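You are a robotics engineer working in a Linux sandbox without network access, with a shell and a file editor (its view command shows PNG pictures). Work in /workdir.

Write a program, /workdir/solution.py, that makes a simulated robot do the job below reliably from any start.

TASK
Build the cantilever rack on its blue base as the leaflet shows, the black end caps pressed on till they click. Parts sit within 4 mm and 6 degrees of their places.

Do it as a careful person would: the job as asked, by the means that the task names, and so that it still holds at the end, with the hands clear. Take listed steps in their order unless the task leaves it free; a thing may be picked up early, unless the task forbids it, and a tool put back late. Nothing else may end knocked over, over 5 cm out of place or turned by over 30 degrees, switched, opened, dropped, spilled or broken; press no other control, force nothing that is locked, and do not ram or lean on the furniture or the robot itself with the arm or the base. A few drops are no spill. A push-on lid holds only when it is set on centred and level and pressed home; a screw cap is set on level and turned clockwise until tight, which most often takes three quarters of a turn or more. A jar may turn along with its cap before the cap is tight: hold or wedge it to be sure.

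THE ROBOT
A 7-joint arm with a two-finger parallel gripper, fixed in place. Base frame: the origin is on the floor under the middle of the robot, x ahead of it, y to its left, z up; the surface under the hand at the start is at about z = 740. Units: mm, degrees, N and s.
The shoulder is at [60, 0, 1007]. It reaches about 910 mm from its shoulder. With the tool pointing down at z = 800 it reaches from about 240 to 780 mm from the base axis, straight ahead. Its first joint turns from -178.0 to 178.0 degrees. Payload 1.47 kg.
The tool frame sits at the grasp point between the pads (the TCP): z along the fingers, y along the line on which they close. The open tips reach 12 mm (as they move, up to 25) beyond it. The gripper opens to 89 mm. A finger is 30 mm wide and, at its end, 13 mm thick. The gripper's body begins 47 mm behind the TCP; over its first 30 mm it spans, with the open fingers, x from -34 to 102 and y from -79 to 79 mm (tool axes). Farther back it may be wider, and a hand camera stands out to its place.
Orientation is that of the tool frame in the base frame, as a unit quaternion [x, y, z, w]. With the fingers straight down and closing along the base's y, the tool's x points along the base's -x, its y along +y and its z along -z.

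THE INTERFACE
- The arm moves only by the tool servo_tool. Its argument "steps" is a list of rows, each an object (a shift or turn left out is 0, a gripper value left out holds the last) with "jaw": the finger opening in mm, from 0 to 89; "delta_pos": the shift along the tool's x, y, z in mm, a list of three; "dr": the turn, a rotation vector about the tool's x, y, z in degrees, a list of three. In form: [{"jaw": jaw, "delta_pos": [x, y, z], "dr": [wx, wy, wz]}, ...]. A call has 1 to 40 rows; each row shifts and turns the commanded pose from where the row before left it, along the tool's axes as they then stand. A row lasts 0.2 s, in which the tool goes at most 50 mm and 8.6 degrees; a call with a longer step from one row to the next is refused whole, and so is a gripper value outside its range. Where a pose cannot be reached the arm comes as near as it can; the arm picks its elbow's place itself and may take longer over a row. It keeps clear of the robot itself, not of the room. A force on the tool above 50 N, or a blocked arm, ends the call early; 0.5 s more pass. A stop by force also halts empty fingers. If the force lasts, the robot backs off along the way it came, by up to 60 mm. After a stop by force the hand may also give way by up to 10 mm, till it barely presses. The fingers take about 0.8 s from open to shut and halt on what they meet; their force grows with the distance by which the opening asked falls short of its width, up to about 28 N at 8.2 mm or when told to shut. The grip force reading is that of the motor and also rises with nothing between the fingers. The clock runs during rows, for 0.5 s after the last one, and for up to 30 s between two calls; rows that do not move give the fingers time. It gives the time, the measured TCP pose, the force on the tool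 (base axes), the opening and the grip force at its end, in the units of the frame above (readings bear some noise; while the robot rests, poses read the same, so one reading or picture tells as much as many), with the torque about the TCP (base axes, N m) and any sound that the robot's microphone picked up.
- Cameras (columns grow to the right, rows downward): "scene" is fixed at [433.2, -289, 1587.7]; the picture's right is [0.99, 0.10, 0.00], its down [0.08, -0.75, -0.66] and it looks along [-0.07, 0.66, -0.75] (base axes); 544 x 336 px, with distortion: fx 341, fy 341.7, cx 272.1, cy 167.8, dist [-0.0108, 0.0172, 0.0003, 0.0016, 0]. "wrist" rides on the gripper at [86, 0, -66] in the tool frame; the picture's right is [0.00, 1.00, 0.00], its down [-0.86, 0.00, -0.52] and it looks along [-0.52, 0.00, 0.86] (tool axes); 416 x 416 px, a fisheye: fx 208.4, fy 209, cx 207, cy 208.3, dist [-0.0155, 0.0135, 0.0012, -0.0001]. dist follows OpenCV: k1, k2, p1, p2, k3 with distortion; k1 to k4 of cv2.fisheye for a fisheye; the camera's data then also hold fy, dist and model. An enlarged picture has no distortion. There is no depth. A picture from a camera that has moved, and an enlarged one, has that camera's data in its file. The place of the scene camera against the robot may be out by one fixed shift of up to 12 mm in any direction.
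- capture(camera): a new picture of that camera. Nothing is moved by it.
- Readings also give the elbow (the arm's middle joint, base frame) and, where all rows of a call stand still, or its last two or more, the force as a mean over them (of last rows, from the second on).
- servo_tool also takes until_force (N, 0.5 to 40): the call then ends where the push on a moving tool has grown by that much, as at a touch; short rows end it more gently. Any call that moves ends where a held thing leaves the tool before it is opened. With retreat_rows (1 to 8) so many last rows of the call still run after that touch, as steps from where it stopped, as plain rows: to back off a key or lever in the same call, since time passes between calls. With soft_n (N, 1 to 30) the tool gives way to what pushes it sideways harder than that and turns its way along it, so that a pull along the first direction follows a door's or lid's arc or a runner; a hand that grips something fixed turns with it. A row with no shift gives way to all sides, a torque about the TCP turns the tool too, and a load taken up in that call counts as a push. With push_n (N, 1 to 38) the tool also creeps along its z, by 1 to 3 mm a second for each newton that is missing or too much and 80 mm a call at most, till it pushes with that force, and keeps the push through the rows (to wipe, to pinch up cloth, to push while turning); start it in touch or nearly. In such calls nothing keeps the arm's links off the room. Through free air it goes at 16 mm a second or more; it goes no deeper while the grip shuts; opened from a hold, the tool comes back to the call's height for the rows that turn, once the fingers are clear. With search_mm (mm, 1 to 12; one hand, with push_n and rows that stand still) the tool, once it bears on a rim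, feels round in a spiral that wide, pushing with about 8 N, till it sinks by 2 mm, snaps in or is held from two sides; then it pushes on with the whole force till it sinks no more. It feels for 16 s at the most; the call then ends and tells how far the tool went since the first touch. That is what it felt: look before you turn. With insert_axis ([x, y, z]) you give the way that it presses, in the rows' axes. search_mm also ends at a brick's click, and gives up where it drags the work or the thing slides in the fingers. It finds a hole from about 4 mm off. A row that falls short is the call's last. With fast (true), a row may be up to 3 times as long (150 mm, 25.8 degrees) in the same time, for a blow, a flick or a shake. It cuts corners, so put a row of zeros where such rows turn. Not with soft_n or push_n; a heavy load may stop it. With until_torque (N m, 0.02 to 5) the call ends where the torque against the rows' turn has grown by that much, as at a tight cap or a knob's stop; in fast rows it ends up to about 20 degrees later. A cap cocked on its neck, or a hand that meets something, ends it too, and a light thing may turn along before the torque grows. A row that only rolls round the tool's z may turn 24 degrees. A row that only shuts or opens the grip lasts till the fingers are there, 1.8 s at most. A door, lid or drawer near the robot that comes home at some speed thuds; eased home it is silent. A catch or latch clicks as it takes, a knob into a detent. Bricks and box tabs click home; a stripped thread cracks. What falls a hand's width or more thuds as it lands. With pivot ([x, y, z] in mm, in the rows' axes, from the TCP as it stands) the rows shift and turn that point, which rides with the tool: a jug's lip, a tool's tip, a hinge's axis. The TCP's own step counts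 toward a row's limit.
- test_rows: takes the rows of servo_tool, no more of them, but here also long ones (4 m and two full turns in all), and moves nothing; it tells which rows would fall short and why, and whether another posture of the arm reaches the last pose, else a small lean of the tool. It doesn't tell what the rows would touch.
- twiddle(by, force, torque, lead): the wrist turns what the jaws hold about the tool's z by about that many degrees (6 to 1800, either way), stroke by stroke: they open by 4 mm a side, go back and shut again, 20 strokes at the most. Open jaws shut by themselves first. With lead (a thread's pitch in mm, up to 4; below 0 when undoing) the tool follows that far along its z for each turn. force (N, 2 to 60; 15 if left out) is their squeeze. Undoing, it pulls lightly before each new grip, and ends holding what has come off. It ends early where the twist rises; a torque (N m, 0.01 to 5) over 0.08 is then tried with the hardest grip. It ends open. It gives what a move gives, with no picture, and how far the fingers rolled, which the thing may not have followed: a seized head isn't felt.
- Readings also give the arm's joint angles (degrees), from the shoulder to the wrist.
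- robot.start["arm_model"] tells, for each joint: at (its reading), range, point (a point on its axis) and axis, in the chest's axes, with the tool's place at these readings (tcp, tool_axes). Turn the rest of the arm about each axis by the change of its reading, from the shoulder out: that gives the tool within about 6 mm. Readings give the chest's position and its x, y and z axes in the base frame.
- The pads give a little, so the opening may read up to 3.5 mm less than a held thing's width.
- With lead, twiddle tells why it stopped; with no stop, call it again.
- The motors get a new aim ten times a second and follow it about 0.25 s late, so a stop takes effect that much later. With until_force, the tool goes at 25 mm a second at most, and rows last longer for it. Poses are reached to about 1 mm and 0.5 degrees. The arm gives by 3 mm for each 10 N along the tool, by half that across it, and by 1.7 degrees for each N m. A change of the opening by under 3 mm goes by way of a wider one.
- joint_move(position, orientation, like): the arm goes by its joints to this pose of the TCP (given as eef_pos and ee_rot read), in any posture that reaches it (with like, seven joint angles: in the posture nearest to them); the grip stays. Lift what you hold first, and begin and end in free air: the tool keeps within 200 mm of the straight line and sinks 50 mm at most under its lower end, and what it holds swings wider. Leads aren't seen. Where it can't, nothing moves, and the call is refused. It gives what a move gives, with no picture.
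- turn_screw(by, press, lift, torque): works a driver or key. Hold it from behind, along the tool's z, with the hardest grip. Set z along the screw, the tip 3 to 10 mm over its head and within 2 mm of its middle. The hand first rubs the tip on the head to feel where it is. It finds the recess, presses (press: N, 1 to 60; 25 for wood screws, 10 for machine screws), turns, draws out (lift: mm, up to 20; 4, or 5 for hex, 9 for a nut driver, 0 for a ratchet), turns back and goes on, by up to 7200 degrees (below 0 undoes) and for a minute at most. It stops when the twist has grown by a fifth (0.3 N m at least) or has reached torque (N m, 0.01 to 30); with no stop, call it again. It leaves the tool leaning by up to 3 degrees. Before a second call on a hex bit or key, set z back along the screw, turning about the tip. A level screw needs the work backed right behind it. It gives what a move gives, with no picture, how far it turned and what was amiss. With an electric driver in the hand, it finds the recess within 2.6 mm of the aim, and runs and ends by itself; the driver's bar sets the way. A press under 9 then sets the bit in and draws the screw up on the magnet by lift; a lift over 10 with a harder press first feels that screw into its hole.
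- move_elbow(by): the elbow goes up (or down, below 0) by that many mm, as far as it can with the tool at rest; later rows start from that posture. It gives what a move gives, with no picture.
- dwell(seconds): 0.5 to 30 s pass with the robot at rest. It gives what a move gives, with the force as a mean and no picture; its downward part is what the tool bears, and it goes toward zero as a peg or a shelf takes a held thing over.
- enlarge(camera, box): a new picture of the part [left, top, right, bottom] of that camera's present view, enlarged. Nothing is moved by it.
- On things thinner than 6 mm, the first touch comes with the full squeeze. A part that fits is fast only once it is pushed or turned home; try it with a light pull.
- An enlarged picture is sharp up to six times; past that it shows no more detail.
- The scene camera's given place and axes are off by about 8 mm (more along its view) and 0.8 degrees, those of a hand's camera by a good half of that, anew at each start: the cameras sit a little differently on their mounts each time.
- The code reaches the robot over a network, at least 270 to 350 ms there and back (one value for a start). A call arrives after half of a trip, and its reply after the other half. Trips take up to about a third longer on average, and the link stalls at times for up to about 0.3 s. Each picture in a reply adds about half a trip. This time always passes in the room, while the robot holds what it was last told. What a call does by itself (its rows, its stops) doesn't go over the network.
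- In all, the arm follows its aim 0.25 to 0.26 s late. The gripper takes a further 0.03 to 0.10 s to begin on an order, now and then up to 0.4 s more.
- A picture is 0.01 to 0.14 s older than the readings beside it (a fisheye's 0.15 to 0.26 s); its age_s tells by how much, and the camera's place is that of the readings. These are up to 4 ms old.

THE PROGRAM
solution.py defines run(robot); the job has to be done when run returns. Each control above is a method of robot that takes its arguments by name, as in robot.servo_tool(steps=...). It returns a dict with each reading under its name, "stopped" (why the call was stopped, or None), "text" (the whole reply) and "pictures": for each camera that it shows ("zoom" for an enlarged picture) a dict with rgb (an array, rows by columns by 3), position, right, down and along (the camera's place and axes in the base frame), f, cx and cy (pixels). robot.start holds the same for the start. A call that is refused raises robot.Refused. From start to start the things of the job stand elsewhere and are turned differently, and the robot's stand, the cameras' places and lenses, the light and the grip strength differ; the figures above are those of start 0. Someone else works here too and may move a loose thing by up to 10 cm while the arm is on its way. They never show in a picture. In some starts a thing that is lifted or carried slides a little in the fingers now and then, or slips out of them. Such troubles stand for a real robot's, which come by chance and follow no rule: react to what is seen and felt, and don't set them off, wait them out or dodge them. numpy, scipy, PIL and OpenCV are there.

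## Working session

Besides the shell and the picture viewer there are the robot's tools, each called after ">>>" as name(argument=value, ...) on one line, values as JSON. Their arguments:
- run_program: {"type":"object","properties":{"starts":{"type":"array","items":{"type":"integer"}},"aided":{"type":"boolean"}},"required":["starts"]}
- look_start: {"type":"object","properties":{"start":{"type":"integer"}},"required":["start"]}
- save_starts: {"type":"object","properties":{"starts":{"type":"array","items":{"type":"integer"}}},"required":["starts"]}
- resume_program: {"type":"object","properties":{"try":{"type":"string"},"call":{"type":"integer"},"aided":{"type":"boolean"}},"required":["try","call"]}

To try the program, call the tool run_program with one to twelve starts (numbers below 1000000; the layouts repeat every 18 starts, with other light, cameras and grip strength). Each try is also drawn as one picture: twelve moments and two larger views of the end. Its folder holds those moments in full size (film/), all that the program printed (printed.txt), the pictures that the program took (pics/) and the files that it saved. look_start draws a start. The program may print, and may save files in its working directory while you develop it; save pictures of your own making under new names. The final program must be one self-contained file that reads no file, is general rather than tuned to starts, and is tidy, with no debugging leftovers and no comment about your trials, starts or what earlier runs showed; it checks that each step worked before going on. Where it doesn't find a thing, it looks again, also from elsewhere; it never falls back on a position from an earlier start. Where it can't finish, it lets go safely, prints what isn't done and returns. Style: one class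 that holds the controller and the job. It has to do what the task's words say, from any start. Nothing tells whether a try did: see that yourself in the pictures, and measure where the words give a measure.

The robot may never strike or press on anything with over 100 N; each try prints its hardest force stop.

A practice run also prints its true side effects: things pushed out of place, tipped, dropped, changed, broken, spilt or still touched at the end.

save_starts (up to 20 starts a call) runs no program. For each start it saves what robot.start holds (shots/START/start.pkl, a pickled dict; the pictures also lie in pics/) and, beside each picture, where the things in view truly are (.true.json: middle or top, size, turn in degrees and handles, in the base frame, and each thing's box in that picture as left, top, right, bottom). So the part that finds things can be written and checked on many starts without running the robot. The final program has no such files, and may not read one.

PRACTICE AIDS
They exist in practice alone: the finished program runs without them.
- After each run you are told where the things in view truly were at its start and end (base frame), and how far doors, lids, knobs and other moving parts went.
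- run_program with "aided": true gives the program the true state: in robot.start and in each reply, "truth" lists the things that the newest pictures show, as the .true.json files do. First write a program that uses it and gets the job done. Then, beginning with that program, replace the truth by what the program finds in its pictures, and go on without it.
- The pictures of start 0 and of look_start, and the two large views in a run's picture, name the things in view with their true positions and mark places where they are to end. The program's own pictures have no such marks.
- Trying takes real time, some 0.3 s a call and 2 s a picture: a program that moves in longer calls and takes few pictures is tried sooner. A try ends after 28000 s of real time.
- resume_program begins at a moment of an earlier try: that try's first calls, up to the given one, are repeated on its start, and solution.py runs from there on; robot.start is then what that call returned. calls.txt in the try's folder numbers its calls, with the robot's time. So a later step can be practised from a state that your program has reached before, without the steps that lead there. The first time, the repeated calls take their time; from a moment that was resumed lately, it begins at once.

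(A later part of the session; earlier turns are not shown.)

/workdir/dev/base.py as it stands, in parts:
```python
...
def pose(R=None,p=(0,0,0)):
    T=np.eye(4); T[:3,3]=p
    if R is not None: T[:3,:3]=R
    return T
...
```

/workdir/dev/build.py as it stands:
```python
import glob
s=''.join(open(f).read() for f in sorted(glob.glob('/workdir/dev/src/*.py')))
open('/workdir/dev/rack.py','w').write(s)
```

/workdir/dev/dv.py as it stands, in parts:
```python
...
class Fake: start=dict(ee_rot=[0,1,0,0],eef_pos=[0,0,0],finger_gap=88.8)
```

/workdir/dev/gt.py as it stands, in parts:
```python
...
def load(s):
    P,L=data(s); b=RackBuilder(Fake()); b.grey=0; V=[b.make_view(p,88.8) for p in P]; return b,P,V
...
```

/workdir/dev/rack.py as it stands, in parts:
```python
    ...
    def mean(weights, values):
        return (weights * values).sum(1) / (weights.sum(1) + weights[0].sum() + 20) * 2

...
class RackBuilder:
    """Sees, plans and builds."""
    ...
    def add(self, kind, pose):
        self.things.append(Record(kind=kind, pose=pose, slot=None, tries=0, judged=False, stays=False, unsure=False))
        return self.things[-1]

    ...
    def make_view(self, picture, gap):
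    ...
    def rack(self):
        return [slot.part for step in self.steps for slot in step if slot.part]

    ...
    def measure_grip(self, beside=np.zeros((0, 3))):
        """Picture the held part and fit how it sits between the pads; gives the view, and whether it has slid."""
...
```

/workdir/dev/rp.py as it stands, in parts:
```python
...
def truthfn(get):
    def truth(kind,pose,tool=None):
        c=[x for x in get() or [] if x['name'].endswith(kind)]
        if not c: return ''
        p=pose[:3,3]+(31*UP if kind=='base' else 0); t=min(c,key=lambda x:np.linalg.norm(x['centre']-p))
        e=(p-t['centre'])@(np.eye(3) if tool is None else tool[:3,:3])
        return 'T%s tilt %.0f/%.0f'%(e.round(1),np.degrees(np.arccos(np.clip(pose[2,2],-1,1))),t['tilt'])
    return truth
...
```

```bash
cd /workdir/dev; cat src/j_act.py
```

```text
    # ------------------------------------------------------------ measuring

    def outline_of(self, thing, margin):
        """Points round a thing that a picture of it has to take in."""
        return (moved(thing.pose, SHAPES[thing.kind].edge[::5])[:, None] + margin * CORNERS).reshape(-1, 3)

    def confirm(self, thing, views):
        """Fit a loose part anew to these close views, and tell whether each of them shows it there."""
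        kind = thing.kind
        sights = self.sights(views, kind, thing.pose, thing)
        labels = self.unclaimed(views, SHAPES[kind].colours[0], thing)
        pose = self.appraise(kind, thing.pose, sights, labels, (6, 4), thing).pose
        best = self.best_variant(kind, pose, sights, labels, thing)
        pose = best.pose
        if kind in ('upright', 'pin') and abs(pose[2, 2]) > 0.995:
            pose = frame(position=pose[:3, 3]) @ turn(*np.degrees(np.cross(pose[:3, 2], UP * np.sign(pose[2, 2])))) @ frame(pose[:3, :3])
            pose = self.fit(kind, pose, sights, (2, 1.5), firmness((3, 3, 3, 0.01, 0.01, 5)))[0]
        if kind == 'pin':
            pose = pose @ turn(z=-difference(thing.pose, pose)[5])
        area, right, _ = self.coverage(kind, pose, sights, labels).T
        LOG('confirm', kind, difference(thing.pose, pose), round(best.share, 2), right / (area + 1), TRUTH(kind, pose))
        strict = 0.6 if any(np.linalg.norm(spot - pose[:3, 3]) < 8 for spot in self.rejected) else 1
        if best.share < (0.15 if kind == 'cap' else 0.45) * strict or (right < 0.55 * strict * area - 20).any():
            self.rejected.append(thing.pose[:3, 3])
            return False
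        thing.pose = pose
        return True

    def refine_near(self, spot, views, *without):
        """Correct the poses of what lies close to a spot, where these views show it well."""
        for thing in self.things:
            boxes = thing.pose @ SHAPES[thing.kind].boxes
            if thing not in without and not thing.slot and thing.kind != 'leaflet' and box_distance(spot[None], boxes).min() < 55:
                sights = self.sights(views, thing.kind, thing.pose, thing)
                holds = FLAT if thing.kind not in PARTS else firmness((1, 1, 1, 1, 1, 1))
                pose, share = self.fit(thing.kind, thing.pose, sights, (4, 3, 2), holds)
                if share > 0.6 and len(sights) > 1:
                    thing.pose = pose

    def grip_evidence(self, view):
        """The maps by which a picture of the held part is judged, and lines of sight to the patch that it makes there."""
        form, eye = SHAPES[self.held.kind], view.tool @ self.mount
        colour, boxes = form.colours[0], self.scenery(self.held)[0]
        votes = np.float32(VOTES[colour])
        votes[[OTHER, WOOD, BLACK]] = -0.2, -0.2, 1 if colour == BLACK else -0.1
        votes = votes[view.label]
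        votes[outline_mask(view, eye, view.hand[:-2], 0) & (view.label == BLACK)] = 0 if colour == BLACK else -0.3
        points = moved(view.tool @ self.firm_grip, form.inside)
        before = ray_hits(eye[:3, 3], points, boxes) < np.linalg.norm(points - eye[:3, 3], axis=1)[:, None] - 25
        in_sight = ~outline_mask(view, eye, np.concatenate([view.hand[-2:], boxes[before.any(0)]]), 2)
        painted = (view.label == colour) & ~outline_mask(view, eye, boxes[self.scenery(self.held)[1] == colour], 3)
        patches = cv2.connectedComponents(cv2.dilate(np.uint8(painted), np.ones((5, 5))))[1]
        own = np.isin(patches, patches[outline_mask(view, eye, view.tool @ self.firm_grip @ form.boxes[:1], 0)])
        pixels = np.argwhere(painted & own & in_sight & (colour != BLACK))[:, ::-1]
        pixels = self.random.permutation(pixels)[:150]
        rays = np.c_[(pixels - view.centre) / view.f, np.ones(len(pixels))]
        return [*edge_maps(view), votes, np.float32(in_sight)], rays

    def measure_grip(self, beside=np.zeros((0, 3))):
        """Picture the held part and fit how it sits between the pads; gives the view, and whether it has slid."""
        kind, form = self.held.kind, SHAPES[self.held.kind]
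        view = self.photograph(np.vstack([self.outline_of(self.held, 14), beside]))
        maps, rays = self.grip_evidence(view)

        def climb(slides, stages, price):
            for spread, count, tolerance in stages:
                children = np.repeat(slides, count, axis=0)
                slides = np.vstack([np.zeros(4), slides, self.random.normal(children, spread)])
                poses = inverse(self.mount) @ slid(self.firm_grip, slides)
                shares = explained(form, poses, rays)
                merits = grip_merits(form, view, poses, maps, tolerance) + RECALL * (shares - shares[0])
                merits -= price * np.linalg.norm(slides * (1, 3, 1, 0.7), axis=1)
                slides = slides[np.argsort(-merits)[:20]]
            return slides[0], merits.max()

        def refine(grip):
            holds = firmness((0.4, 0.3, 0.4, 0.3, 0.3, 0.3), inverse(grip) @ PINCH)
            sights = self.sights([view], kind, view.tool @ grip, self.held)
            pose, share = self.fit(kind, view.tool @ grip, sights, (2, 1.5), holds)
            return inverse(view.tool) @ pose, share

        _, firm = climb(np.zeros((1, 4)), [((0.6, 0.3, 0.6, 0.4), 100, 0.3)], 0.03)
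        grip, share = refine(self.firm_grip)
        trials = [climb(np.outer((-35, -15, 0, 15, 35), (0, 0, 0, 1)),
                        [((spread, 0, spread, 9), 70 * spread, 1.8), ((2, 0.2, 2, 2), 40, 0.9),
                         ((0.7, 0.2, 0.7, 0.7), 30, 0.3), ((0.4, 0.2, 0.4, 0.4), 20, 0.3)], 0.003)
                  for spread in (5, 12, 22)[:1 + int(form.reach / 35)]]
        slide, merit = max(trials, key=lambda trial: trial[1] - 0.003 * np.linalg.norm(trial[0]))
        size, has_slid = np.linalg.norm(slide), False
        if merit > max(firm + 0.13, 0.38) and size > 2.5:
            new_grip, new_share = refine(slid(self.firm_grip, slide[None])[0])
            LOG('shares', round(share, 2), round(new_share, 2))
            clearly = size > 5 and new_share > (0.3 if merit > firm + 0.3 else max(share + 0.1, 0.55))
            has_slid = clearly or (kind != 'upright' and size < 15 and new_share >= SHOWN[kind])
        if has_slid:
            self.firm_grip, grip, share = slid(self.firm_grip, slide[None])[0], new_grip, new_share
        self.grip = grip if share > 0.45 else self.firm_grip
        borne_out = merit > 0.5 and (has_slid or size < 4)
        self.held.unsure = share < SHOWN[kind] and firm < 0.6 and not borne_out
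        self.carry_along()
        LOG('grip', kind, 'SLID' * int(has_slid), slide, '%.2f %.2f %.2f' % (firm, merit, share), TRUTH(kind, self.held.pose, view.tool))
        return view, has_slid

    def move_in_rack(self, thing, pose):
        """Give a part of the rack a new pose, and move along all that it bears."""
        slots = [slot for step in self.steps[1:] for slot in step if slot.part and slot.part is not thing]
        offsets = [inverse(seat_of(slot)) @ slot.part.pose for slot in slots]
        thing.pose = pose
        for slot, offset in zip(slots, offsets):
            slot.part.pose = seat_of(slot) @ offset

    def measure_bearers(self, slot, views):
        """Correct the poses of the parts that bear a place, and tell whether they are seen about where they were."""
        seen = False
        for thing in [bearer.part for bearer, _ in slot.seats]:
            sights = self.sights(views, thing.kind, thing.pose, thing)
            pose, share = self.fit(thing.kind, thing.pose, sights, (4, 3, 2, 1.5), rack_play(thing.kind))
            LOG('bearer', thing.kind, difference(thing.pose, pose), round(share, 2), TRUTH(thing.kind, pose))
            if share > 0.4:
                self.move_in_rack(thing, pose)
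                seen = True
        return seen

    # ------------------------------------------------------------ handling

    def opening(self, tool, width, *without):
        """The widest of a few openings at which the fingers have room at this pose."""
        gaps = np.minimum(width + np.array([24, 16, PLAY]), WIDE_OPEN)
        room = clearance(tool @ np.array([fingers(gap) for gap in gaps]), self.obstacles(*without), 5)
        return gaps[np.argmax(room >= min(room[-1], 4))]

    def trim(self, tool, point):
        """Bring the hand to this pose more closely than one move does, above all this point of its frame."""
        for left in (3, 2, 1, 0):
            error = (tool - self.tool)[:3] @ np.r_[point, 1]
            twist = difference(self.tool, tool)[3:]
            if (np.linalg.norm(error) < 1.2 - 0.15 * left and np.abs(twist).max() < 0.7 - 0.12 * left) or not left:
                break
            self.glide(shift(*0.75 * error) @ self.tool @ shift(*point) @ turn(*0.75 * twist) @ shift(*-point))
        LOG('trim', 3 - left, error, twist)

    def take(self, move):
        """Look at the part from two sides and pick it up; or only note where it is, if it isn't as it was."""
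        site, thing = move.site, move.site.thing
        before, tool = thing.pose, site.pose @ move.grasp
        thing.tries += 0.25
        self.set_jaw(self.opening(tool, move.width + site.askew, thing) if move.width > 0 else 0)
        views = self.look(before[:3, 3], SHAPES[thing.kind].reach + 20, [Record(tool=standoff(tool))],
                          distances=(230, 300, 380), leans=(28, 40), near=move.joints)
        if self.is_gone(thing, views, 1):
            return self.forget(thing)
        self.go(standoff(tool), move.joints)
        views.append(self.photograph(self.outline_of(thing, 15)))
        if not self.confirm(thing, views):
            return self.forget(thing)
        change = difference(before, thing.pose)
        site.pose = thing.pose @ inverse(before) @ site.pose
        tool = site.pose @ move.grasp
        self.refine_near(tool[:3, 3], views, thing)
        cramped = np.isinf(self.access([site], move.grasp[None], np.array([move.width]))[0][0])
        if np.linalg.norm(change[:3]) > 5 or np.linalg.norm(change[3:]) > 8 or (cramped and thing.tries % 1 < 0.5):
            return None
        return self.grasp(thing, tool, move) if move.width > 0 else self.push(thing, tool, site.way[1])

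    def push(self, thing, tool, stroke):
        """Set the shut fingertips behind a part and push it along the table."""
        self.pushes += 1
        if not self.glide(tool @ shift(z=-40), tool, until_force=6)['stopped']:
            self.glide(shift(*stroke) @ tool, pace=5, until_force=8)
        thing.pose = shift(*(self.tool - tool)[:2, 3]) @ thing.pose
        self.glide(shift(*-3 * unit(stroke)) @ self.tool, shift(*-3 * unit(stroke) + 60 * UP) @ self.tool, pace=15)
        self.forget(thing)

    def shove(self, move):
        """Set the shut fingertips against the base, shove the rack along the table and find it anew."""
        base, tool = self.steps[0][0].part, move.tool
        self.shoves += 1
        self.set_jaw(0)
        self.go(standoff(tool), move.joints)
        if not self.glide(tool @ shift(z=-40), tool, until_force=6)['stopped']:
            self.glide(shift(*move.stroke) @ tool, pace=3, until_force=20)
            LOG('shoved', (self.tool - tool)[:3, 3], self.reading['force'])
            self.move_in_rack(base, shift(*0.6 * (self.tool - tool)[:2, 3]) @ base.pose)
            self.glide(tool, pace=10)
        self.glide(tool @ shift(z=-40), standoff(tool), pace=20)
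        self.inspect([])

    def grasp(self, thing, tool, move):
        """Go in to a part, shut the fingers on it and lift it."""
        thing.tries += 1
        self.failed[thing.kind].append(inverse(thing.pose) @ tool)
        self.doubt_near(np.concatenate([thing.pose @ SHAPES[thing.kind].boxes, tool @ fingers(move.width + PLAY)]), 3, thing)
        try:
            self.glide(tool @ shift(z=-40), tool, until_force=8)
            if np.linalg.norm(difference(self.tool, tool)[:3]) > 5:
                raise Stuck(f'the fingers met something on their way to the {thing.kind}')
            self.trim(tool, np.zeros(3))
            miss = difference(self.tool, tool)
            gap = self.set_jaw(0)['finger_gap']
            LOG('took', miss, gap, self.reading['gripper_force'])
            if gap < 3:
                self.rejected.append(thing.pose[:3, 3])
                self.forget(thing)
            if not -3.5 < gap - move.width < 2 + move.site.askew:
                raise Stuck(f'the fingers shut at {gap:.0f} mm on the {thing.kind}')
            self.held, self.width = thing, move.width
            self.grip = self.firm_grip = shift(miss[0], 0, miss[2]) @ turn(y=miss[4]) @ inverse(move.grasp)
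            if self.glide(shift(*move.site.way[1]) @ self.tool, until_force=16)['stopped']:
                self.glide(tool, until_force=8)
                raise Stuck(f'the {thing.kind} is caught')
        except Stuck:
            self.let_go(move.width + move.site.askew, thing)
            raise
        thing.tries = 0
        self.glide(shift(*move.site.way[1]) @ self.tool, until_force=16)
        self.measure_grip()

    def let_go(self, width, thing):
        """Open the fingers, unless they are empty, and draw the hand back."""
        self.held = None
        if self.reading['finger_gap'] > 3:
            self.set_jaw(self.opening(self.tool, width, thing))
        self.glide(self.tool @ shift(z=-40), standoff(self.tool), pace=20)

    def set_down(self, move):
        """Stand or lay the held part on the table."""
        thing, pose = self.held, move.site.pose
        self.go(shift(z=60) @ pose @ inverse(self.grip), move.joints)
        if self.measure_grip()[1]:
            return
        tool = pose @ inverse(self.grip)
        if not self.glide(shift(z=25) @ tool, pace=20, until_force=10)['stopped']:
            self.glide(shift(z=-5 - 25 * thing.unsure) @ tool, pace=3, until_force=3)
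        LOG('down', difference(pose, thing.pose), self.reading['force'])
        thing.pose, thing.tries, thing.stays = shift(*(thing.pose - pose)[:2, 3]) @ pose, 0, True
        self.errands = [errand for errand in self.errands if errand is not thing]
        self.let_go(self.width, thing)
        if move.site.cost >= DROP or thing.unsure:
            self.forget(thing)

    def put_away(self):
        """Set the held part down in a way in which it rests well, or else as it is held."""
        kind, sites = self.held.kind, self.stations(self.held.kind) + self.drops(self.held)
        move = self.plan_ahead(kind, [], sites) or self.plan(kind, [], [], sites)
        if not move:
            raise Stuck(f'there is no room to set the {kind} down')
        self.set_down(move)

    def empty_hand(self):
        for _ in range(5):
            if self.held:
                self.put_away()

    def fit_in(self, move):
        """Feed the held part into its place, or draw it back if it doesn't go home."""
        thing, slot = self.held, move.site.slot
        kind, same = thing.kind, inverse(seat_of(slot)) @ move.site.pose
        slot.misses += 1
        self.go(shift(*move.site.way[0]) @ move.site.pose @ inverse(self.grip), move.joints)
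        view, has_slid = self.measure_grip(moved(move.site.pose, SHAPES[kind].corners))
        if has_slid or thing.unsure:
            slot.misses -= 1
            return
        if not self.measure_bearers(slot, [view]) and slot.misses % 2:
            self.inspect([bearer.part for bearer, _ in slot.seats])
            return
        seat = seat_of(slot) @ same
        tools = [shift(*offset) @ seat @ inverse(self.grip) for offset in way_in(kind, seat)]
        self.check(self.glide(*tools[:2], pace=12))
        self.trim(tools[1], moved(self.grip @ inverse(same), np.array([TIPS[kind]]))[0])
        if not self.feed(seat):
            thing.tries += 1
            self.glide(tools[1], pace=6, until_force=20)
            self.glide(*tools[1::-1], pace=12)
            raise Stuck(f'the {kind} did not go home')
        thing.slot, slot.part, thing.pose = slot, thing, seat @ inverse(same)
        self.failed[kind].clear()
        self.let_go(self.width, thing)
        if 'pop' in self.heard.split('snap')[-1]:
            self.unseat(thing)
        elif not self.is_seated(thing, [self.photograph(self.outline_of(thing, 20))]):
            self.examine(thing)

    def feed(self, seat):
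        """Push the held part from the mouth of its place to its seat, feeling for the way where it catches."""
        kind, down = self.held.kind, -seat[:3, 2]
        axis = (down @ self.tool[:3, :3]).tolist()

        def short():
            return moved(inverse(seat) @ self.held.pose - np.eye(4), SHAPES[kind].corners)[:, 2].max()

        self.heard = ''
        slack = 4.5 if kind == 'upright' else 2
        for force in (7, 12, 18):
            reply = self.glide(shift(*down * (short() + 11)) @ self.tool, pace=4, until_force=force)
            LOG('in', difference(seat, self.held.pose), self.reading['force'], str(reply['stopped'])[:18], self.heard)
            before = short()
            if before > slack and reply['stopped'] and 'snap' not in self.heard:
                self.call('servo_tool', steps=[{}] * 3, push_n=12, search_mm=4 if before > DEPTHS[kind] - 6 else 2,
                          insert_axis=axis)
                LOG('felt', difference(seat, self.held.pose), self.reading['force'], str(self.reading['stopped'])[:70], self.heard)
            if kind == 'cap' and 'snap' in self.heard:
                return True
            if not reply['stopped'] or short() < -7:
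                return False
            if kind != 'cap' and short() < slack:
                return True
            if short() > max(before - 3, 4.5):
                return kind == 'upright' and short() < 20
        return kind != 'cap' and short() < 3.5
```

```bash
cd /workdir/dev; cat > t22.py <<'EOF'
from rp import *
import sys, time
C=[c for f in ('gcases','g1','g2') for c in pickle.load(open('/tmp/%s.pkl'%f,'rb'))]
name=sys.argv[1]
idx=list(range(len(C))) if len(sys.argv)<3 else pickle.load(open(sys.argv[2],'rb'))
def one(i):
    c=C[i]
    b=RackBuilder(Fake()); b.greys=list(c['greys']); b.mount=c['mount']
    for k,p in c['things']: b.add(k,p)
    v=b.make_view(c['pic'],c['pic']['gap']); b.tool=v.tool; b.held=b.add(c['kind'],v.tool@c['grip']); b.grip=c['grip']; b.firm_grip=c['firm']; b.photograph=lambda *a:v
    out=[]; rack.LOG=lambda *a:out.append(a); rack.TRUTH=truthfn(lambda:c['truth']); t0=time.process_time(); _,sl=b.measure_grip(); t0=time.process_time()-t0
    t=min([x for x in c['truth'] if x['name'].endswith(c['kind'])] or [dict(centre=b.held.pose[:3,3]+99)],key=lambda x:np.linalg.norm(x['centre']-b.held.pose[:3,3])); e=np.linalg.norm(t['centre']-b.held.pose[:3,3])
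    e0=np.linalg.norm(t['centre']-(v.tool@c['firm'])[:3,3])
    line=' '.join(map(str,[i,c['run'][-3:],c['call'],'e0 %.1f e %.1f'%(e0,e),'UNSURE'*int(b.held.unsure),*out[-1][1:],*[o for o in out if o[0]=='shares']]))
    return i,e,sl,b.held.unsure,e0,line,t0
from multiprocessing import Pool
with Pool(2) as p: R=p.map(one,idx,chunksize=4)
pickle.dump(R,open('/tmp/t22_%s.pkl'%name,'wb'))
for r in R:
    if (3.5<r[1]<60) or r[3] or (r[2] and r[1]>60): print(r[5][:170])
e=np.array([r[1] for r in R]); print(len(R),'known',(e<60).sum(),'bad',((e>3.5)&(e<60)).sum(),'>2.5',((e>2.5)&(e<60)).sum(),'slid',sum(r[2] for r in R),'unsure',sum(r[3] for r in R),'cpu',np.mean([r[6] for r in R]))
EOF
export OMP_NUM_THREADS=1 OPENBLAS_NUM_THREADS=1
cp -r src /tmp/src_grip_new; cp /tmp/src_before_grip/*.py src/; python3 build.py; python3 t22.py old; cp /tmp/src_grip_new/*.py src/; python3 build.py; python3 t22.py new
```

```text
61 152 292 e0 4.2 e 4.2  upright  [ 4.03 -0.42  1.19 -0.92] 0.13 0.41 0.37 T[-2.3 -0.4 -3.4] tilt 0/0 ('shares', np.float64(0.37), np.float64(0.38))
92 152 960 e0 170.3 e 171.5  cap SLID [-0.   -0.45  2.04  4.18] 0.48 0.75 0.80  ('shares', np.float64(0.48), np.float64(0.8))
116 153 447 e0 3.2 e 3.6  arm  [-3.96 -0.05  2.39 14.51] 0.70 0.79 0.75 T[-2.4  0.4 -2.7] tilt 16/20
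141 155 237 e0 38.0 e 39.2  upright  [ 2.64 -0.    4.7   2.51] 0.45 0.82 0.68 T[-26.9   0.5 -28.5] tilt 1/16 ('shares', np.float64(0.68), np.float64(0.78))
142 155 247 e0 37.0 e 27.0  upright SLID [2.92 0.44 4.31 2.64] 0.29 0.82 0.81 T[-19.3   0.9 -18.9] tilt 3/16 ('shares', np.float64(0.24), np.float64(0.81))
143 155 250 e0 27.8 e 27.4  upright  [-0.19  0.13  0.26  0.13] 0.84 0.85 0.63 T[-20.    0.3 -18.7] tilt 0/13
144 155 270 e0 39.8 e 41.4  upright  [-3.91  0.    9.12  2.12] 0.38 0.77 0.61 T[-23.8   0.8 -33.8] tilt 0/17 ('shares', np.float64(0.61), np.float64(0.52))
145 155 273 e0 31.4 e 31.0  upright  [-0.32 -0.25  0.66  0.07] 0.90 0.92 0.57 T[-22.5   1.1 -21.3] tilt 0/15
146 155 284 e0 30.2 e 29.7  upright  [ 0.07 -0.16  0.1   0.05] 0.91 0.91 0.82 T[-21.8   1.3 -20.1] tilt 0/14
169 155 906 e0 14.0 e 13.3  arm SLID [1.88 0.15 0.26 2.09] 0.43 0.65 0.51 T[ -3.1 -12.8  -1.8] tilt 13/91 ('shares', np.float64(0.6), np.float64(0.51))
170 155 911 e0 14.5 e 14.1  arm  [ 1.89  0.05 -0.15  0.62] 0.47 0.69 0.60 T[ -4.4 -13.3  -1.7] tilt 15/89
195 167 403 e0 30.8 e 30.8  tie  [ 4.4  -0.52  1.09  1.04] 0.24 0.34 0.59 T[30.8  0.1 -1.1] tilt 90/89
196 167 408 e0 30.9 e 30.9 UNSURE tie  [-33.02  -0.38   5.65   3.37] 0.06 0.44 0.14 T[30.1 -0.1 -6.9] tilt 0/4 ('shares', np.float64(0.14), np.float64(0.14)) ('shares', n
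220 167 705 e0 48.3 e 43.0  tie SLID [12.14 -0.37 -9.85 -8.73] 0.25 0.48 0.83 T[-34.1  -0.8 -26.3] tilt 98/100 ('shares', np.float64(0.38), np.float64(0.83))
221 167 708 e0 46.3 e 44.5  tie SLID [ 7.92  0.41 -8.99 -8.88] 0.43 0.58 0.83 T[-34.6  -0.8 -27.9] tilt 99/102 ('shares', np.float64(0.48), np.float64(0.83))
222 167 711 e0 44.2 e 44.2  tie  [ 1.12 -0.2  -0.51 -0.26] 0.63 0.67 0.85 T[-33.3  -1.  -29. ] tilt 90/93
235 167 867 e0 228.4 e 227.4  tie SLID [-1.32 -0.54  1.46  1.7 ] 0.60 0.80 0.81 T[ -6.6 215.  -73.8] tilt 90/85 ('shares', np.float64(0.75), np.float64(0.81))
245 167 987 e0 4.4 e 4.4  tie  [ 1.03 -0.27 -7.65 -1.33] 0.69 0.81 0.79 T[ 1.3 -0.1  4.2] tilt 89/90
246 167 990 e0 4.1 e 4.0  tie  [ 0.22 -0.12 -0.18 -0.11] 0.83 0.84 0.78 T[ 3.2  0.  -2.4] tilt 90/90
254 167 1088 e0 213.7 e 213.9  tie SLID [ 1.77 -0.49  5.39 -4.85] 0.61 0.77 0.80 T[  -5.5 -204.   -64. ] tilt 95/90 ('shares', np.float64(0.76), np.float64(0.8))
329 157 301 e0 152.5 e 151.8  tie SLID [-5.34  0.2  -4.09 -3.34] 0.03 0.34 0.80 T[-19.  145.6  38.4] tilt 0/0 ('shares', np.float64(0.76), np.float64(0.8))
330 157 304 e0 151.8 e 150.2  tie SLID [-4.53  0.18 -7.52 -2.03] 0.09 0.32 0.46 T[-20.  145.   33.8] tilt 0/0 ('shares', np.float64(0.81), np.float64(0.46))
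331 157 307 e0 152.3 e 152.3  tie SLID [-10.85  -0.24  -2.25  -5.49] 0.03 0.24 0.40 T[-27.9 145.3  36.2] tilt 0/0 ('shares', np.float64(0.49), np.float64(0.4))
332 157 310 e0 153.0 e 150.5  tie SLID [-7.35 -0.07 -7.57 -4.82] 0.02 0.21 0.52 T[-29.2 144.9  28.6] tilt 0/0 ('shares', np.float64(0.42), np.float64(0.52))
350 157 629 e0 5.1 e 4.0  arm SLID [ 1.62 -0.29  1.06 -2.64] 0.53 0.68 0.67 T[ 0.4  0.3 -4. ] tilt 18/15 ('shares', np.float64(0.65), np.float64(0.67))
372 168 608 e0 24.2 e 7.8  arm SLID [12.39 -0.75 20.46 -4.42] 0.22 0.57 0.58 T[ 7.2 -0.7 -3. ] tilt 3/2 ('shares', np.float64(0.1), np.float64(0.12)) ('shares', np.float6
426 known 325 bad 19 >2.5 33 slid 54 unsure 1 cpu 0.2865326971760564
2 149 232 e0 173.4 e 171.5  cap SLID [-0.61 -0.65 -2.07  3.94] 0.62 0.77 0.55  ('shares', np.float64(0.32), np.float64(0.55))
29 149 685 e0 28.9 e 28.9 UNSURE arm  [-6.49 -0.55  6.97  0.68] 0.17 0.41 0.00 T[ 21.6   0.1 -19.2] tilt 90/95 ('shares', np.float64(0.0), np.float64(0.09))
61 152 292 e0 4.2 e 4.2  upright  [ 4.39 -0.7   1.   -1.29] 0.13 0.45 0.37 T[-2.3 -0.4 -3.4] tilt 0/0 ('shares', np.float64(0.37), np.float64(0.4))
92 152 960 e0 170.2 e 171.5  cap SLID [ 0.38 -0.44  1.35  4.62] 0.48 0.77 0.74  ('shares', np.float64(0.48), np.float64(0.74))
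100 153 200 e0 1.1 e 17.0  upright SLID [16.32 -0.22  3.52  4.38] 0.00 0.78 0.51 T[16.7 -0.5  2.7] tilt 86/90 ('shares', np.float64(0.52), np.float64(0.51))
116 153 447 e0 3.2 e 3.6  arm  [-0.08  0.16 -0.7  21.24] 0.71 0.88 0.75 T[-2.4  0.4 -2.7] tilt 16/20 ('shares', np.float64(0.75), np.float64(0.63))
132 153 777 e0 174.9 e 171.5  cap SLID [ 3.78 -0.11 -2.34 -5.68] 0.76 0.91 0.40  ('shares', np.float64(0.57), np.float64(0.4))
141 155 237 e0 38.0 e 28.2  upright SLID [2.89 0.28 4.17 2.61] 0.44 0.95 0.72 T[-20.    0.6 -20. ] tilt 2/16 ('shares', np.float64(0.68), np.float64(0.72))
142 155 247 e0 37.0 e 27.0  upright SLID [2.83 0.01 4.33 2.56] 0.27 0.97 0.79 T[-19.3   0.6 -18.9] tilt 3/16 ('shares', np.float64(0.24), np.float64(0.79))
143 155 250 e0 27.8 e 27.4  upright  [-0.07 -0.01  0.11  0.09] 0.84 0.85 0.63 T[-20.    0.3 -18.7] tilt 0/13
144 155 270 e0 39.8 e 31.4  upright SLID [-4.32 -0.04  9.75  2.01] 0.37 0.81 0.77 T[-23.9   1.  -20.2] tilt 2/17 ('shares', np.float64(0.61), np.float64(0.77))
145 155 273 e0 31.4 e 31.0  upright  [-1.31 -0.33  1.7   0.03] 0.89 0.93 0.57 T[-22.5   1.1 -21.3] tilt 0/15
146 155 284 e0 30.2 e 29.7  upright  [-0.26 -0.39  0.46  0.02] 0.86 0.91 0.82 T[-21.8   1.3 -20.1] tilt 0/14
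169 155 906 e0 14.0 e 14.9  arm SLID [ 3.86  0.55 -6.27 -2.66] 0.40 0.68 0.54 T[ -2.4 -12.2  -8.3] tilt 18/91 ('shares', np.float64(0.6), np.float64(0.54))
170 155 911 e0 14.5 e 14.6  arm SLID [ 3.03  0.41 -4.07 -1.45] 0.47 0.69 0.54 T[ -3.3 -12.8  -6.3] tilt 17/89 ('shares', np.float64(0.6), np.float64(0.54))
195 167 403 e0 30.8 e 4.4  tie SLID [-28.89  -1.02  -2.84  -0.14] 0.24 0.54 0.72 T[ 1.7 -0.2 -4.1] tilt 90/89 ('shares', np.float64(0.59), np.float64(0.72))
202 167 495 e0 213.7 e 209.7  tie SLID [19.66 -0.77 15.4  -2.79] 0.55 0.86 0.78 T[  -1.  -204.5  -46.4] tilt 88/90 ('shares', np.float64(0.66), np.float64(0.78))
203 167 498 e0 214.5 e 209.7  tie SLID [18.62 -0.57 16.69 -1.48] 0.59 0.89 0.79 T[  -4.9 -204.5  -45.8] tilt 91/90 ('shares', np.float64(0.66), np.float64(0.79))
205 167 526 e0 215.0 e 214.0  tie SLID [ 5.17 -0.61  3.95  6.59] 0.53 0.69 0.35 T[ 32.6 204.  -55.8] tilt 96/90 ('shares', np.float64(0.56), np.float64(0.35))
220 167 705 e0 48.3 e 9.3  tie SLID [42.87 -0.9   8.   -9.57] 0.28 0.98 0.88 T[-3.2 -1.2 -8.7] tilt 99/100 ('shares', np.float64(0.38), np.float64(0.88))
221 167 708 e0 46.3 e 5.7  tie SLID [ 40.17   0.18  14.44 -12.12] 0.42 0.97 0.92 T[-2.  -1.1 -5.2] tilt 102/102 ('shares', np.float64(0.48), np.float64(0.92))
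222 167 711 e0 44.2 e 44.2  tie  [30.32 -0.25 24.15 -1.45] 0.64 0.93 0.85 T[-33.3  -1.  -29. ] tilt 90/93 ('shares', np.float64(0.85), np.float64(0.92))
235 167 867 e0 228.4 e 227.4  tie SLID [-1.4  -0.52  1.73  1.78] 0.66 0.84 0.81 T[ -6.7 215.  -73.6] tilt 90/85 ('shares', np.float64(0.75), np.float64(0.81))
246 167 990 e0 4.1 e 4.0  tie  [ 6.9  -0.14 -2.92 -3.04] 0.83 0.85 0.78 T[ 3.2  0.  -2.4] tilt 90/90
253 167 1085 e0 212.8 e 213.3  tie SLID [ 2.16 -0.45  4.31 -5.04] 0.63 0.81 0.74 T[  -5.7 -202.8  -65.8] tilt 95/90 ('shares', np.float64(0.78), np.float64(0.74))
254 167 1088 e0 213.7 e 214.1  tie SLID [ 2.26 -0.42  5.02 -5.29] 0.63 0.83 0.80 T[  -4.8 -204.   -64.7] tilt 95/90 ('shares', np.float64(0.76), np.float64(0.8))
325 157 245 e0 1.4 e 4.0  tie SLID [-3.66 -0.11  5.27  0.78] 0.68 0.83 0.87 T[-1.8  0.1  3.5] tilt 89/91 ('shares', np.float64(0.82), np.float64(0.87))
329 157 301 e0 152.5 e 151.4  tie SLID [-14.15   0.06  -8.73  -7.46] 0.46 0.78 0.63 T[-28.2 145.2  32.4] tilt 0/0 ('shares', np.float64(0.76), np.float64(0.63))
372 168 608 e0 24.2 e 24.2 UNSURE arm  [ 4.9  -0.13 16.19 -3.35] 0.23 0.75 0.10 T[ -4.5   0.3 -23.8] tilt 3/2 ('shares', np.float64(0.1), np.float64(0.2))
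380 168 763 e0 2.7 e 3.7  arm SLID [ 1.25 -0.43 -1.79 -5.47] 0.32 0.82 0.46 T[ 0.5 -1.1 -3.5] tilt 5/3 ('shares', np.float64(0.4), np.float64(0.46))
383 168 914 e0 3.5 e 2.5 UNSURE arm  [ 3.81  0.06 -8.61 27.4 ] 0.40 0.68 0.46 T[ 0.5 -0.6 -2.4] tilt 1/2 ('shares', np.float64(0.46), np.float64(0.22))
426 known 325 bad 20 >2.5 41 slid 63 unsure 3 cpu 1.7927581647089192
```

```bash
cd /workdir/dev; cat src/e_grasps.py src/f_class.py; sed -n 72,128p src/c_robot.py
```

```text
# ---------------------------------------------------------------- grasps, resting poses and places

PAD = np.array([(x, 0, z) for x in np.arange(-14, 15, 2.0) for z in np.arange(-12, 25, 2.0)])
PLAY = 9.0
DROP = 8.0
PINCH = shift(z=12)

# The least share of a part's outline that fits a picture, where the part is held and where it sits in the rack.
SHOWN = {'upright': 0.25, 'tie': 0.3, 'arm': 0.5, 'pin': 0, 'cap': 0}
SEATED = {'upright': 0.45, 'tie': 0.55, 'arm': 0.65, 'pin': 0.4, 'cap': 0.4}


def grasp_table(kind, weight, *ways):
    """Grasps of a part: the tool's pose in the part's frame, the width, the middle of the touch, and a cost.

    Each way gives the box that is gripped, a frame in it with the fingers closing along y, the stops along z
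    at which the pads may end, an extra cost, and perhaps the only angles from which the hand may come.
    Across, the pads end at the box's middle, at its far side or past it.
    """
    form, rows = SHAPES[kind], []
    for piece, spine, stops, extra, *angles in ways:
        half, thick, _ = np.abs((inverse(spine) @ piece)[:3, :3]).sum(1)
        tip, poses = fingertip(2 * thick), []
        for angle, stop, side in product(*angles or [range(0, 360, 15)], stops, (0, 180)):
            aside, along = np.round([np.sin(np.radians(angle)), np.cos(np.radians(angle))], 6)
            ends = np.array([0.5, half - 3]) - tip * abs(aside) - 16 * abs(along)
            z = stop - np.sign(along) * (tip * abs(along) + 16 * abs(aside))
            poses += [spine @ shift(x, 0, z) @ turn(y=angle) @ turn(z=side)
                      for x in np.unique(np.r_[np.sign(aside) * ends, -8 * aside])]
        poses = np.array(poses)
        pads = moved(poses, PAD)
        touch = (np.abs(moved(inverse(piece), pads)) < 1).all(2)
        area = 4 * touch.sum(1) + 1e-6
        middle = 4 * np.einsum('np,npj->nj', touch, pads) / area[:, None]
        spread = 4 * (np.linalg.norm(pads - middle[:, None], axis=2) * touch).sum(1) / area + 1e-6
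        cost = extra + 250 / area + 0.1 * weight * np.linalg.norm(middle - form.centre, axis=1) / spread
        lens = box_distance((poses @ CAMERA)[:, :3, 3], form.boxes).min(1)
        cost += (np.maximum(50 - lens, 0) / 12) ** 2
        free = (clearance(poses[:, None] @ fingers(2 * thick + 2), form.boxes, 1) > 0.5) & (lens > 25)
        free &= (clearance(poses[:, None] @ HAND, form.boxes, 6) > 5) & (area > 110)
        rows.append((poses[free], np.full(free.sum(), 2 * thick), middle[free], cost[free]))
    return [np.concatenate(column) for column in zip(*rows)]


def across(kind, stops, rolls=(0, 90)):
    return [(SHAPES[kind].boxes[0], SPINES[kind][0] @ turn(z=roll), stops, 0) for roll in rolls]


def over_pocket(top, side):
    return box(12, sorted((-12.5 * side, 23 * side)), (top - 26, top)), shift(0, 5.25 * side, top - 13), (-13, 13), 2


GRASPS = {'upright': grasp_table('upright', 4.3, *across('upright', (-95, -35, -10, 15, 35, 62, 82, 100)),
                                 over_pocket(FRONT_POCKETS[1], -1), over_pocket(BACK_POCKETS[1], 1)),
          'tie': grasp_table('tie', 1.4, *across('tie', 17.9 * np.arange(-4, 5))),
          'arm': grasp_table('arm', 1.2, *across('arm', range(-36, 37, 12)),
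                             (SHAPES['arm'].boxes[1], shift(0, 46, -10), (-12, -6, 4, 10), 3),
                             (box(10, (39, 49), 23), shift(y=44) @ turn(x=90), (-12, -8, 0), 5)),
          'pin': grasp_table('pin', 0.3, *across('pin', (-16, -9, -4, 0, 9), (0,)),
                             (box(7, 7, 19), turn(x=90), (-12, 0, 12), 4, (90, 270))),
          'cap': grasp_table('cap', 0.3, *across('cap', (-7.5, -1.7, 2.5, 6.7), (0,)))}
SYMMETRIES = {'pin': [turn(z=angle) for angle in range(0, 180, 15)], 'cap': [turn(), turn(z=90)]}

# The ways in which each part can be set down, with a cost for those in which it stands less safely.
RESTS = {'upright': ((turn(), 0), (turn(y=90), 0), (turn(y=-90), 0), (turn(x=90), 1), (turn(x=-90), 1)),
         'tie': ((turn(x=90), 0), (turn(x=-90), 0), (turn(y=90), 2), (turn(y=-90), 2)),
         'arm': ((turn(x=15.6), 0), (turn(x=-90), 0), (turn(y=90), 0), (turn(y=-90), 0)),
         'pin': ((turn(), 1), (turn(y=90), 1), (turn(y=-90), 1)),
         'cap': ((turn(), 0), (turn(y=90), 1), (turn(y=-90), 1))}

# How deep each part goes into its place, and from where it comes to the mouth of that place.
DEPTHS = {'upright': 40, 'tie': 26, 'arm': 26, 'pin': 16, 'cap': 7}
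TIPS = {'upright': (0, 0, -120), 'tie': (0, -4.5, -20.5), 'arm': (0, 46, -23), 'pin': (0, 0, -19), 'cap': (0, 0, -9.5)}
LEADS = {'upright': (0, 0, 30), 'tie': (0, 45, 15), 'arm': (0, -40, 0), 'pin': (0, 0, 25), 'cap': (0, 0, 25)}


class Record(SimpleNamespace):
    """Named values that are equal only to themselves."""
    __eq__, __ne__, __hash__ = object.__eq__, object.__ne__, object.__hash__


def Slot(kind, *seats):
    return Record(kind=kind, seats=seats, part=None, misses=0)


def leaflet_steps():
    """The places in the rack, step by step. Each is given by its poses in the frames of what bears it."""
    base = Slot('base')
    posts = [Slot('upright', (base, shift(x, 50, 142))) for x in SPIGOTS]
    steps = [[base], posts]
    steps += [[Slot('tie', *[(post, shift(-x, 20.5, z - 5.5)) for post, x in zip(posts, SPIGOTS)])] for z in BACK_POCKETS]
    for z in FRONT_POCKETS:
        arms = [Slot('arm', (post, shift(0, -62, z - 3))) for post in posts]
        steps += [arms, [Slot('pin', (arm, shift(0, -39, 26))) for arm in arms]]
    return steps + [[Slot('cap', (post, shift(z=122.5))) for post in posts]]


def seat_of(slot):
    """The pose that a part has in this place."""
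    poses = [(bearer.part.pose if bearer.part else seat_of(bearer)) @ seat for bearer, seat in slot.seats]
    if len(poses) == 1:
        return poses[0]
    mouths = [moved(pose, np.array([[x, -4.5, 0]]))[0] for pose, x in zip(poses, SPIGOTS)]
    along = unit(mouths[1] - mouths[0])
    back = unit(np.cross(poses[0][:3, 2] + poses[1][:3, 2], along))
    return frame(np.array([along, back, np.cross(along, back)]).T, np.mean(mouths, axis=0)) @ shift(y=4.5)


def misfit(slot, pose):
    """How far a part at this pose is off its seat at the most, however it is turned where that makes no difference."""
    points = SHAPES[slot.kind].corners * ((0, 0, 1) if slot.kind in SYMMETRIES else 1)
    return np.linalg.norm(moved(pose - seat_of(slot), points), axis=1).max()


def rack_play(kind):
    """How firmly a part of the rack is held to its known pose: it can rock a little about its foot."""
    if kind == 'base':
        return firmness((2, 2, 0.2, 0.05, 0.05, 1))
    return firmness((0.4, 0.4, 0.4, 0.4, 0.4, 0.4), shift(*TIPS[kind]))


def way_in(kind, seat):
    """The shifts from its seat by which a part stands in the free air, at the mouth of its place, and home."""
    mouth = np.array([0, 0, DEPTHS[kind] + 3.0])
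    return np.array([mouth + LEADS[kind], mouth, 0 * mouth]) @ seat[:3, :3].T


def displaced(poses, shifts):
    """Each pose shifted by each of its shifts (poses by shifts)."""
    result = np.repeat(poses[:, None], shifts.shape[1], axis=1)
    result[..., :3, 3] += shifts
    return result


WAY_DOWN = np.array([60 * UP, 30 * UP, 0 * UP])


def slid(grip, slides):
    """The grips that come of these slides between the pads (x, y, z and a turn about y)."""
    steps = np.tile(np.eye(4), (len(slides), 1, 1))
    steps[:, :3, :3] = Rotation.from_rotvec(slides[:, 3:] * (0, 1, 0), degrees=True).as_matrix()
    steps[:, :3, 3] = slides[:, :3]
    return PINCH @ steps @ inverse(PINCH) @ grip


def standoff(tools):
    """Where the open hand stands before it goes in to a grasp, and after it has let go."""
    return shift(z=15) @ tools @ shift(z=-60)


class Stuck(Exception):
    """A move didn't work out; the job goes on from what is known then."""


class RackBuilder:
    """Sees, plans and builds."""

    def __init__(self, robot):
        self.robot = robot
        self.reading = robot.start
        self.tool = frame(Rotation.from_quat(self.reading['ee_rot']).as_matrix(), self.reading['eef_pos'])
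        self.bias = np.zeros(3)     # of the tool's readings against those of its camera
        self.resting = False
        self.heard = ''
        self.mount = CAMERA
        self.greys = []
        self.table = None
        self.things = []
        self.doubts = []            # spots at which things may not be as they are known
        self.reserved = np.array([box(1200, 1200, (TABLE_Z, 1005))])
        self.held = None
        self.grip = None            # the held part's pose in the tool's frame
        self.firm_grip = None       # that pose as it was when the part was taken or last slid
        self.width = 0.0
        self.errands = []           # parts to be set aside
        self.rejected = []          # spots at which a close look didn't bear out a part
        self.barred = []            # postures to which the arm didn't get
        self.surveys = self.pushes = self.shoves = 0
        self.unfound = 0            # how many parts the last look over the whole table left missing
        self.failed = {kind: [] for kind in PARTS}      # the grasps tried since a part of that kind last went home
        self.steps = leaflet_steps()
        self.random = np.random.default_rng(0)
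        jacobian *= freedom[:, None]
        square = np.swapaxes(jacobian, 1, 2) @ jacobian + 30 * np.eye(6)
        step = np.degrees(jacobian @ np.linalg.solve(square, error[..., None]))[..., 0] * freedom
        joints += step * np.minimum(1, 25 / (np.abs(step).max(1, keepdims=True) + 1e-9))
    error = tool_poses(joints) - targets
    joints[:, ::2] = (joints[:, ::2] + 180) % 360 - 180
    return joints, (np.abs(error[:, :3, 3]).max(1) < 0.5) & (np.abs(error[:, :3, :3]).max((1, 2)) < 0.005)


def first_guess(targets, swing):
    """Rough joint angles for tool poses, with the elbow swung aside."""
    joints = np.zeros((len(targets), 7))
    wrist = targets[:, :3, 3] - 247 * targets[:, :3, 2]
    offset = -76 * unit(np.cross(targets[:, :3, 2], turn(z=90)[:3, :3].dot((wrist - SHOULDER).T).T))
    for _ in range(3):
        centre = wrist - offset
        span = np.clip(np.linalg.norm(centre - SHOULDER, axis=1), 120, 640)
        joints[:, 3] = 180 - np.degrees(np.arccos((297.7 ** 2 + 351.2 ** 2 - span ** 2) / (2 * 297.7 * 351.2))) + 22.9
        joints[:, [0, 1, 4, 5, 6]], joints[:, 2] = 0, swing
        reach = moved(link_poses(joints)[:, 3], JOINT_POINTS[4:5])[:, 0] - SHOULDER
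        rise = np.clip((centre[:, 2] - SHOULDER[2]) / np.hypot(reach[:, 0], reach[:, 2]), -1, 1)
        joints[:, 1] = np.degrees(np.arccos(rise) - np.arctan2(reach[:, 0], reach[:, 2]))
        joints[:, 0] = azimuth(centre) - azimuth(moved(link_poses(joints)[:, 3], JOINT_POINTS[4:5])[:, 0])
        r = np.swapaxes(link_poses(joints)[:, 3, :3, :3], 1, 2) @ targets[:, :3, :3] @ TOOL_AT_ZERO[:3, :3].T
        joints[:, 4] = np.degrees(np.arctan2(r[:, 1, 2], r[:, 0, 2]))
        joints[:, 5] = np.degrees(np.arccos(np.clip(r[:, 2, 2], -1, 1)))
        joints[:, 6] = np.degrees(np.arctan2(r[:, 2, 1], -r[:, 2, 0]))
        offset = -76 * link_poses(joints)[:, 5, :3, 0]
    return joints


def awkwardness(joints):
    """A cost for postures near the joints' limits or near a straight elbow or wrist; infinite too near."""
    spare = np.minimum(joints - JOINT_LOW, JOINT_HIGH - joints).min(1)
    cost = (np.maximum(30 - spare, 0) / 12) ** 2 + (np.maximum(55 - joints[:, 3], 0) / 15) ** 2
    cost += (np.maximum(22 - joints[:, 5], 0) / 12) ** 2 + (joints[:, 2] / 45) ** 2
    cost += (np.maximum(-35 - joints[:, 1], 0) / 15) ** 2 + (joints[:, 4] / 150) ** 2
    return np.where((spare > 7) & (joints[:, 3] > 30) & (joints[:, 5] > 4), cost, np.inf)


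def in_reach(targets):
    return np.linalg.norm(targets[:, :3, 3] - 247 * targets[:, :3, 2] - SHOULDER, axis=1) < 725


def postures(targets):
    """The most comfortable joint angles for each tool pose, and their cost."""
    best, cost = np.zeros((len(targets), 7)), np.full(len(targets), np.inf)
    for swing in (0, 20, -20, 40, -40, 60, -60):
        todo = np.flatnonzero(in_reach(targets) & (cost > 0.5 + (swing / 45) ** 2))
        if len(todo):
            joints, reached = solve_joints(targets[todo], first_guess(targets[todo], swing), 10)
            price = np.where(reached, awkwardness(joints), np.inf)
            price += np.maximum(45 - clearance(link_boxes(joints), POLE[None], 45), 0) / 5
            better = price < cost[todo]
            best[todo[better]], cost[todo[better]] = joints[better], price[better]
    return best, cost
```

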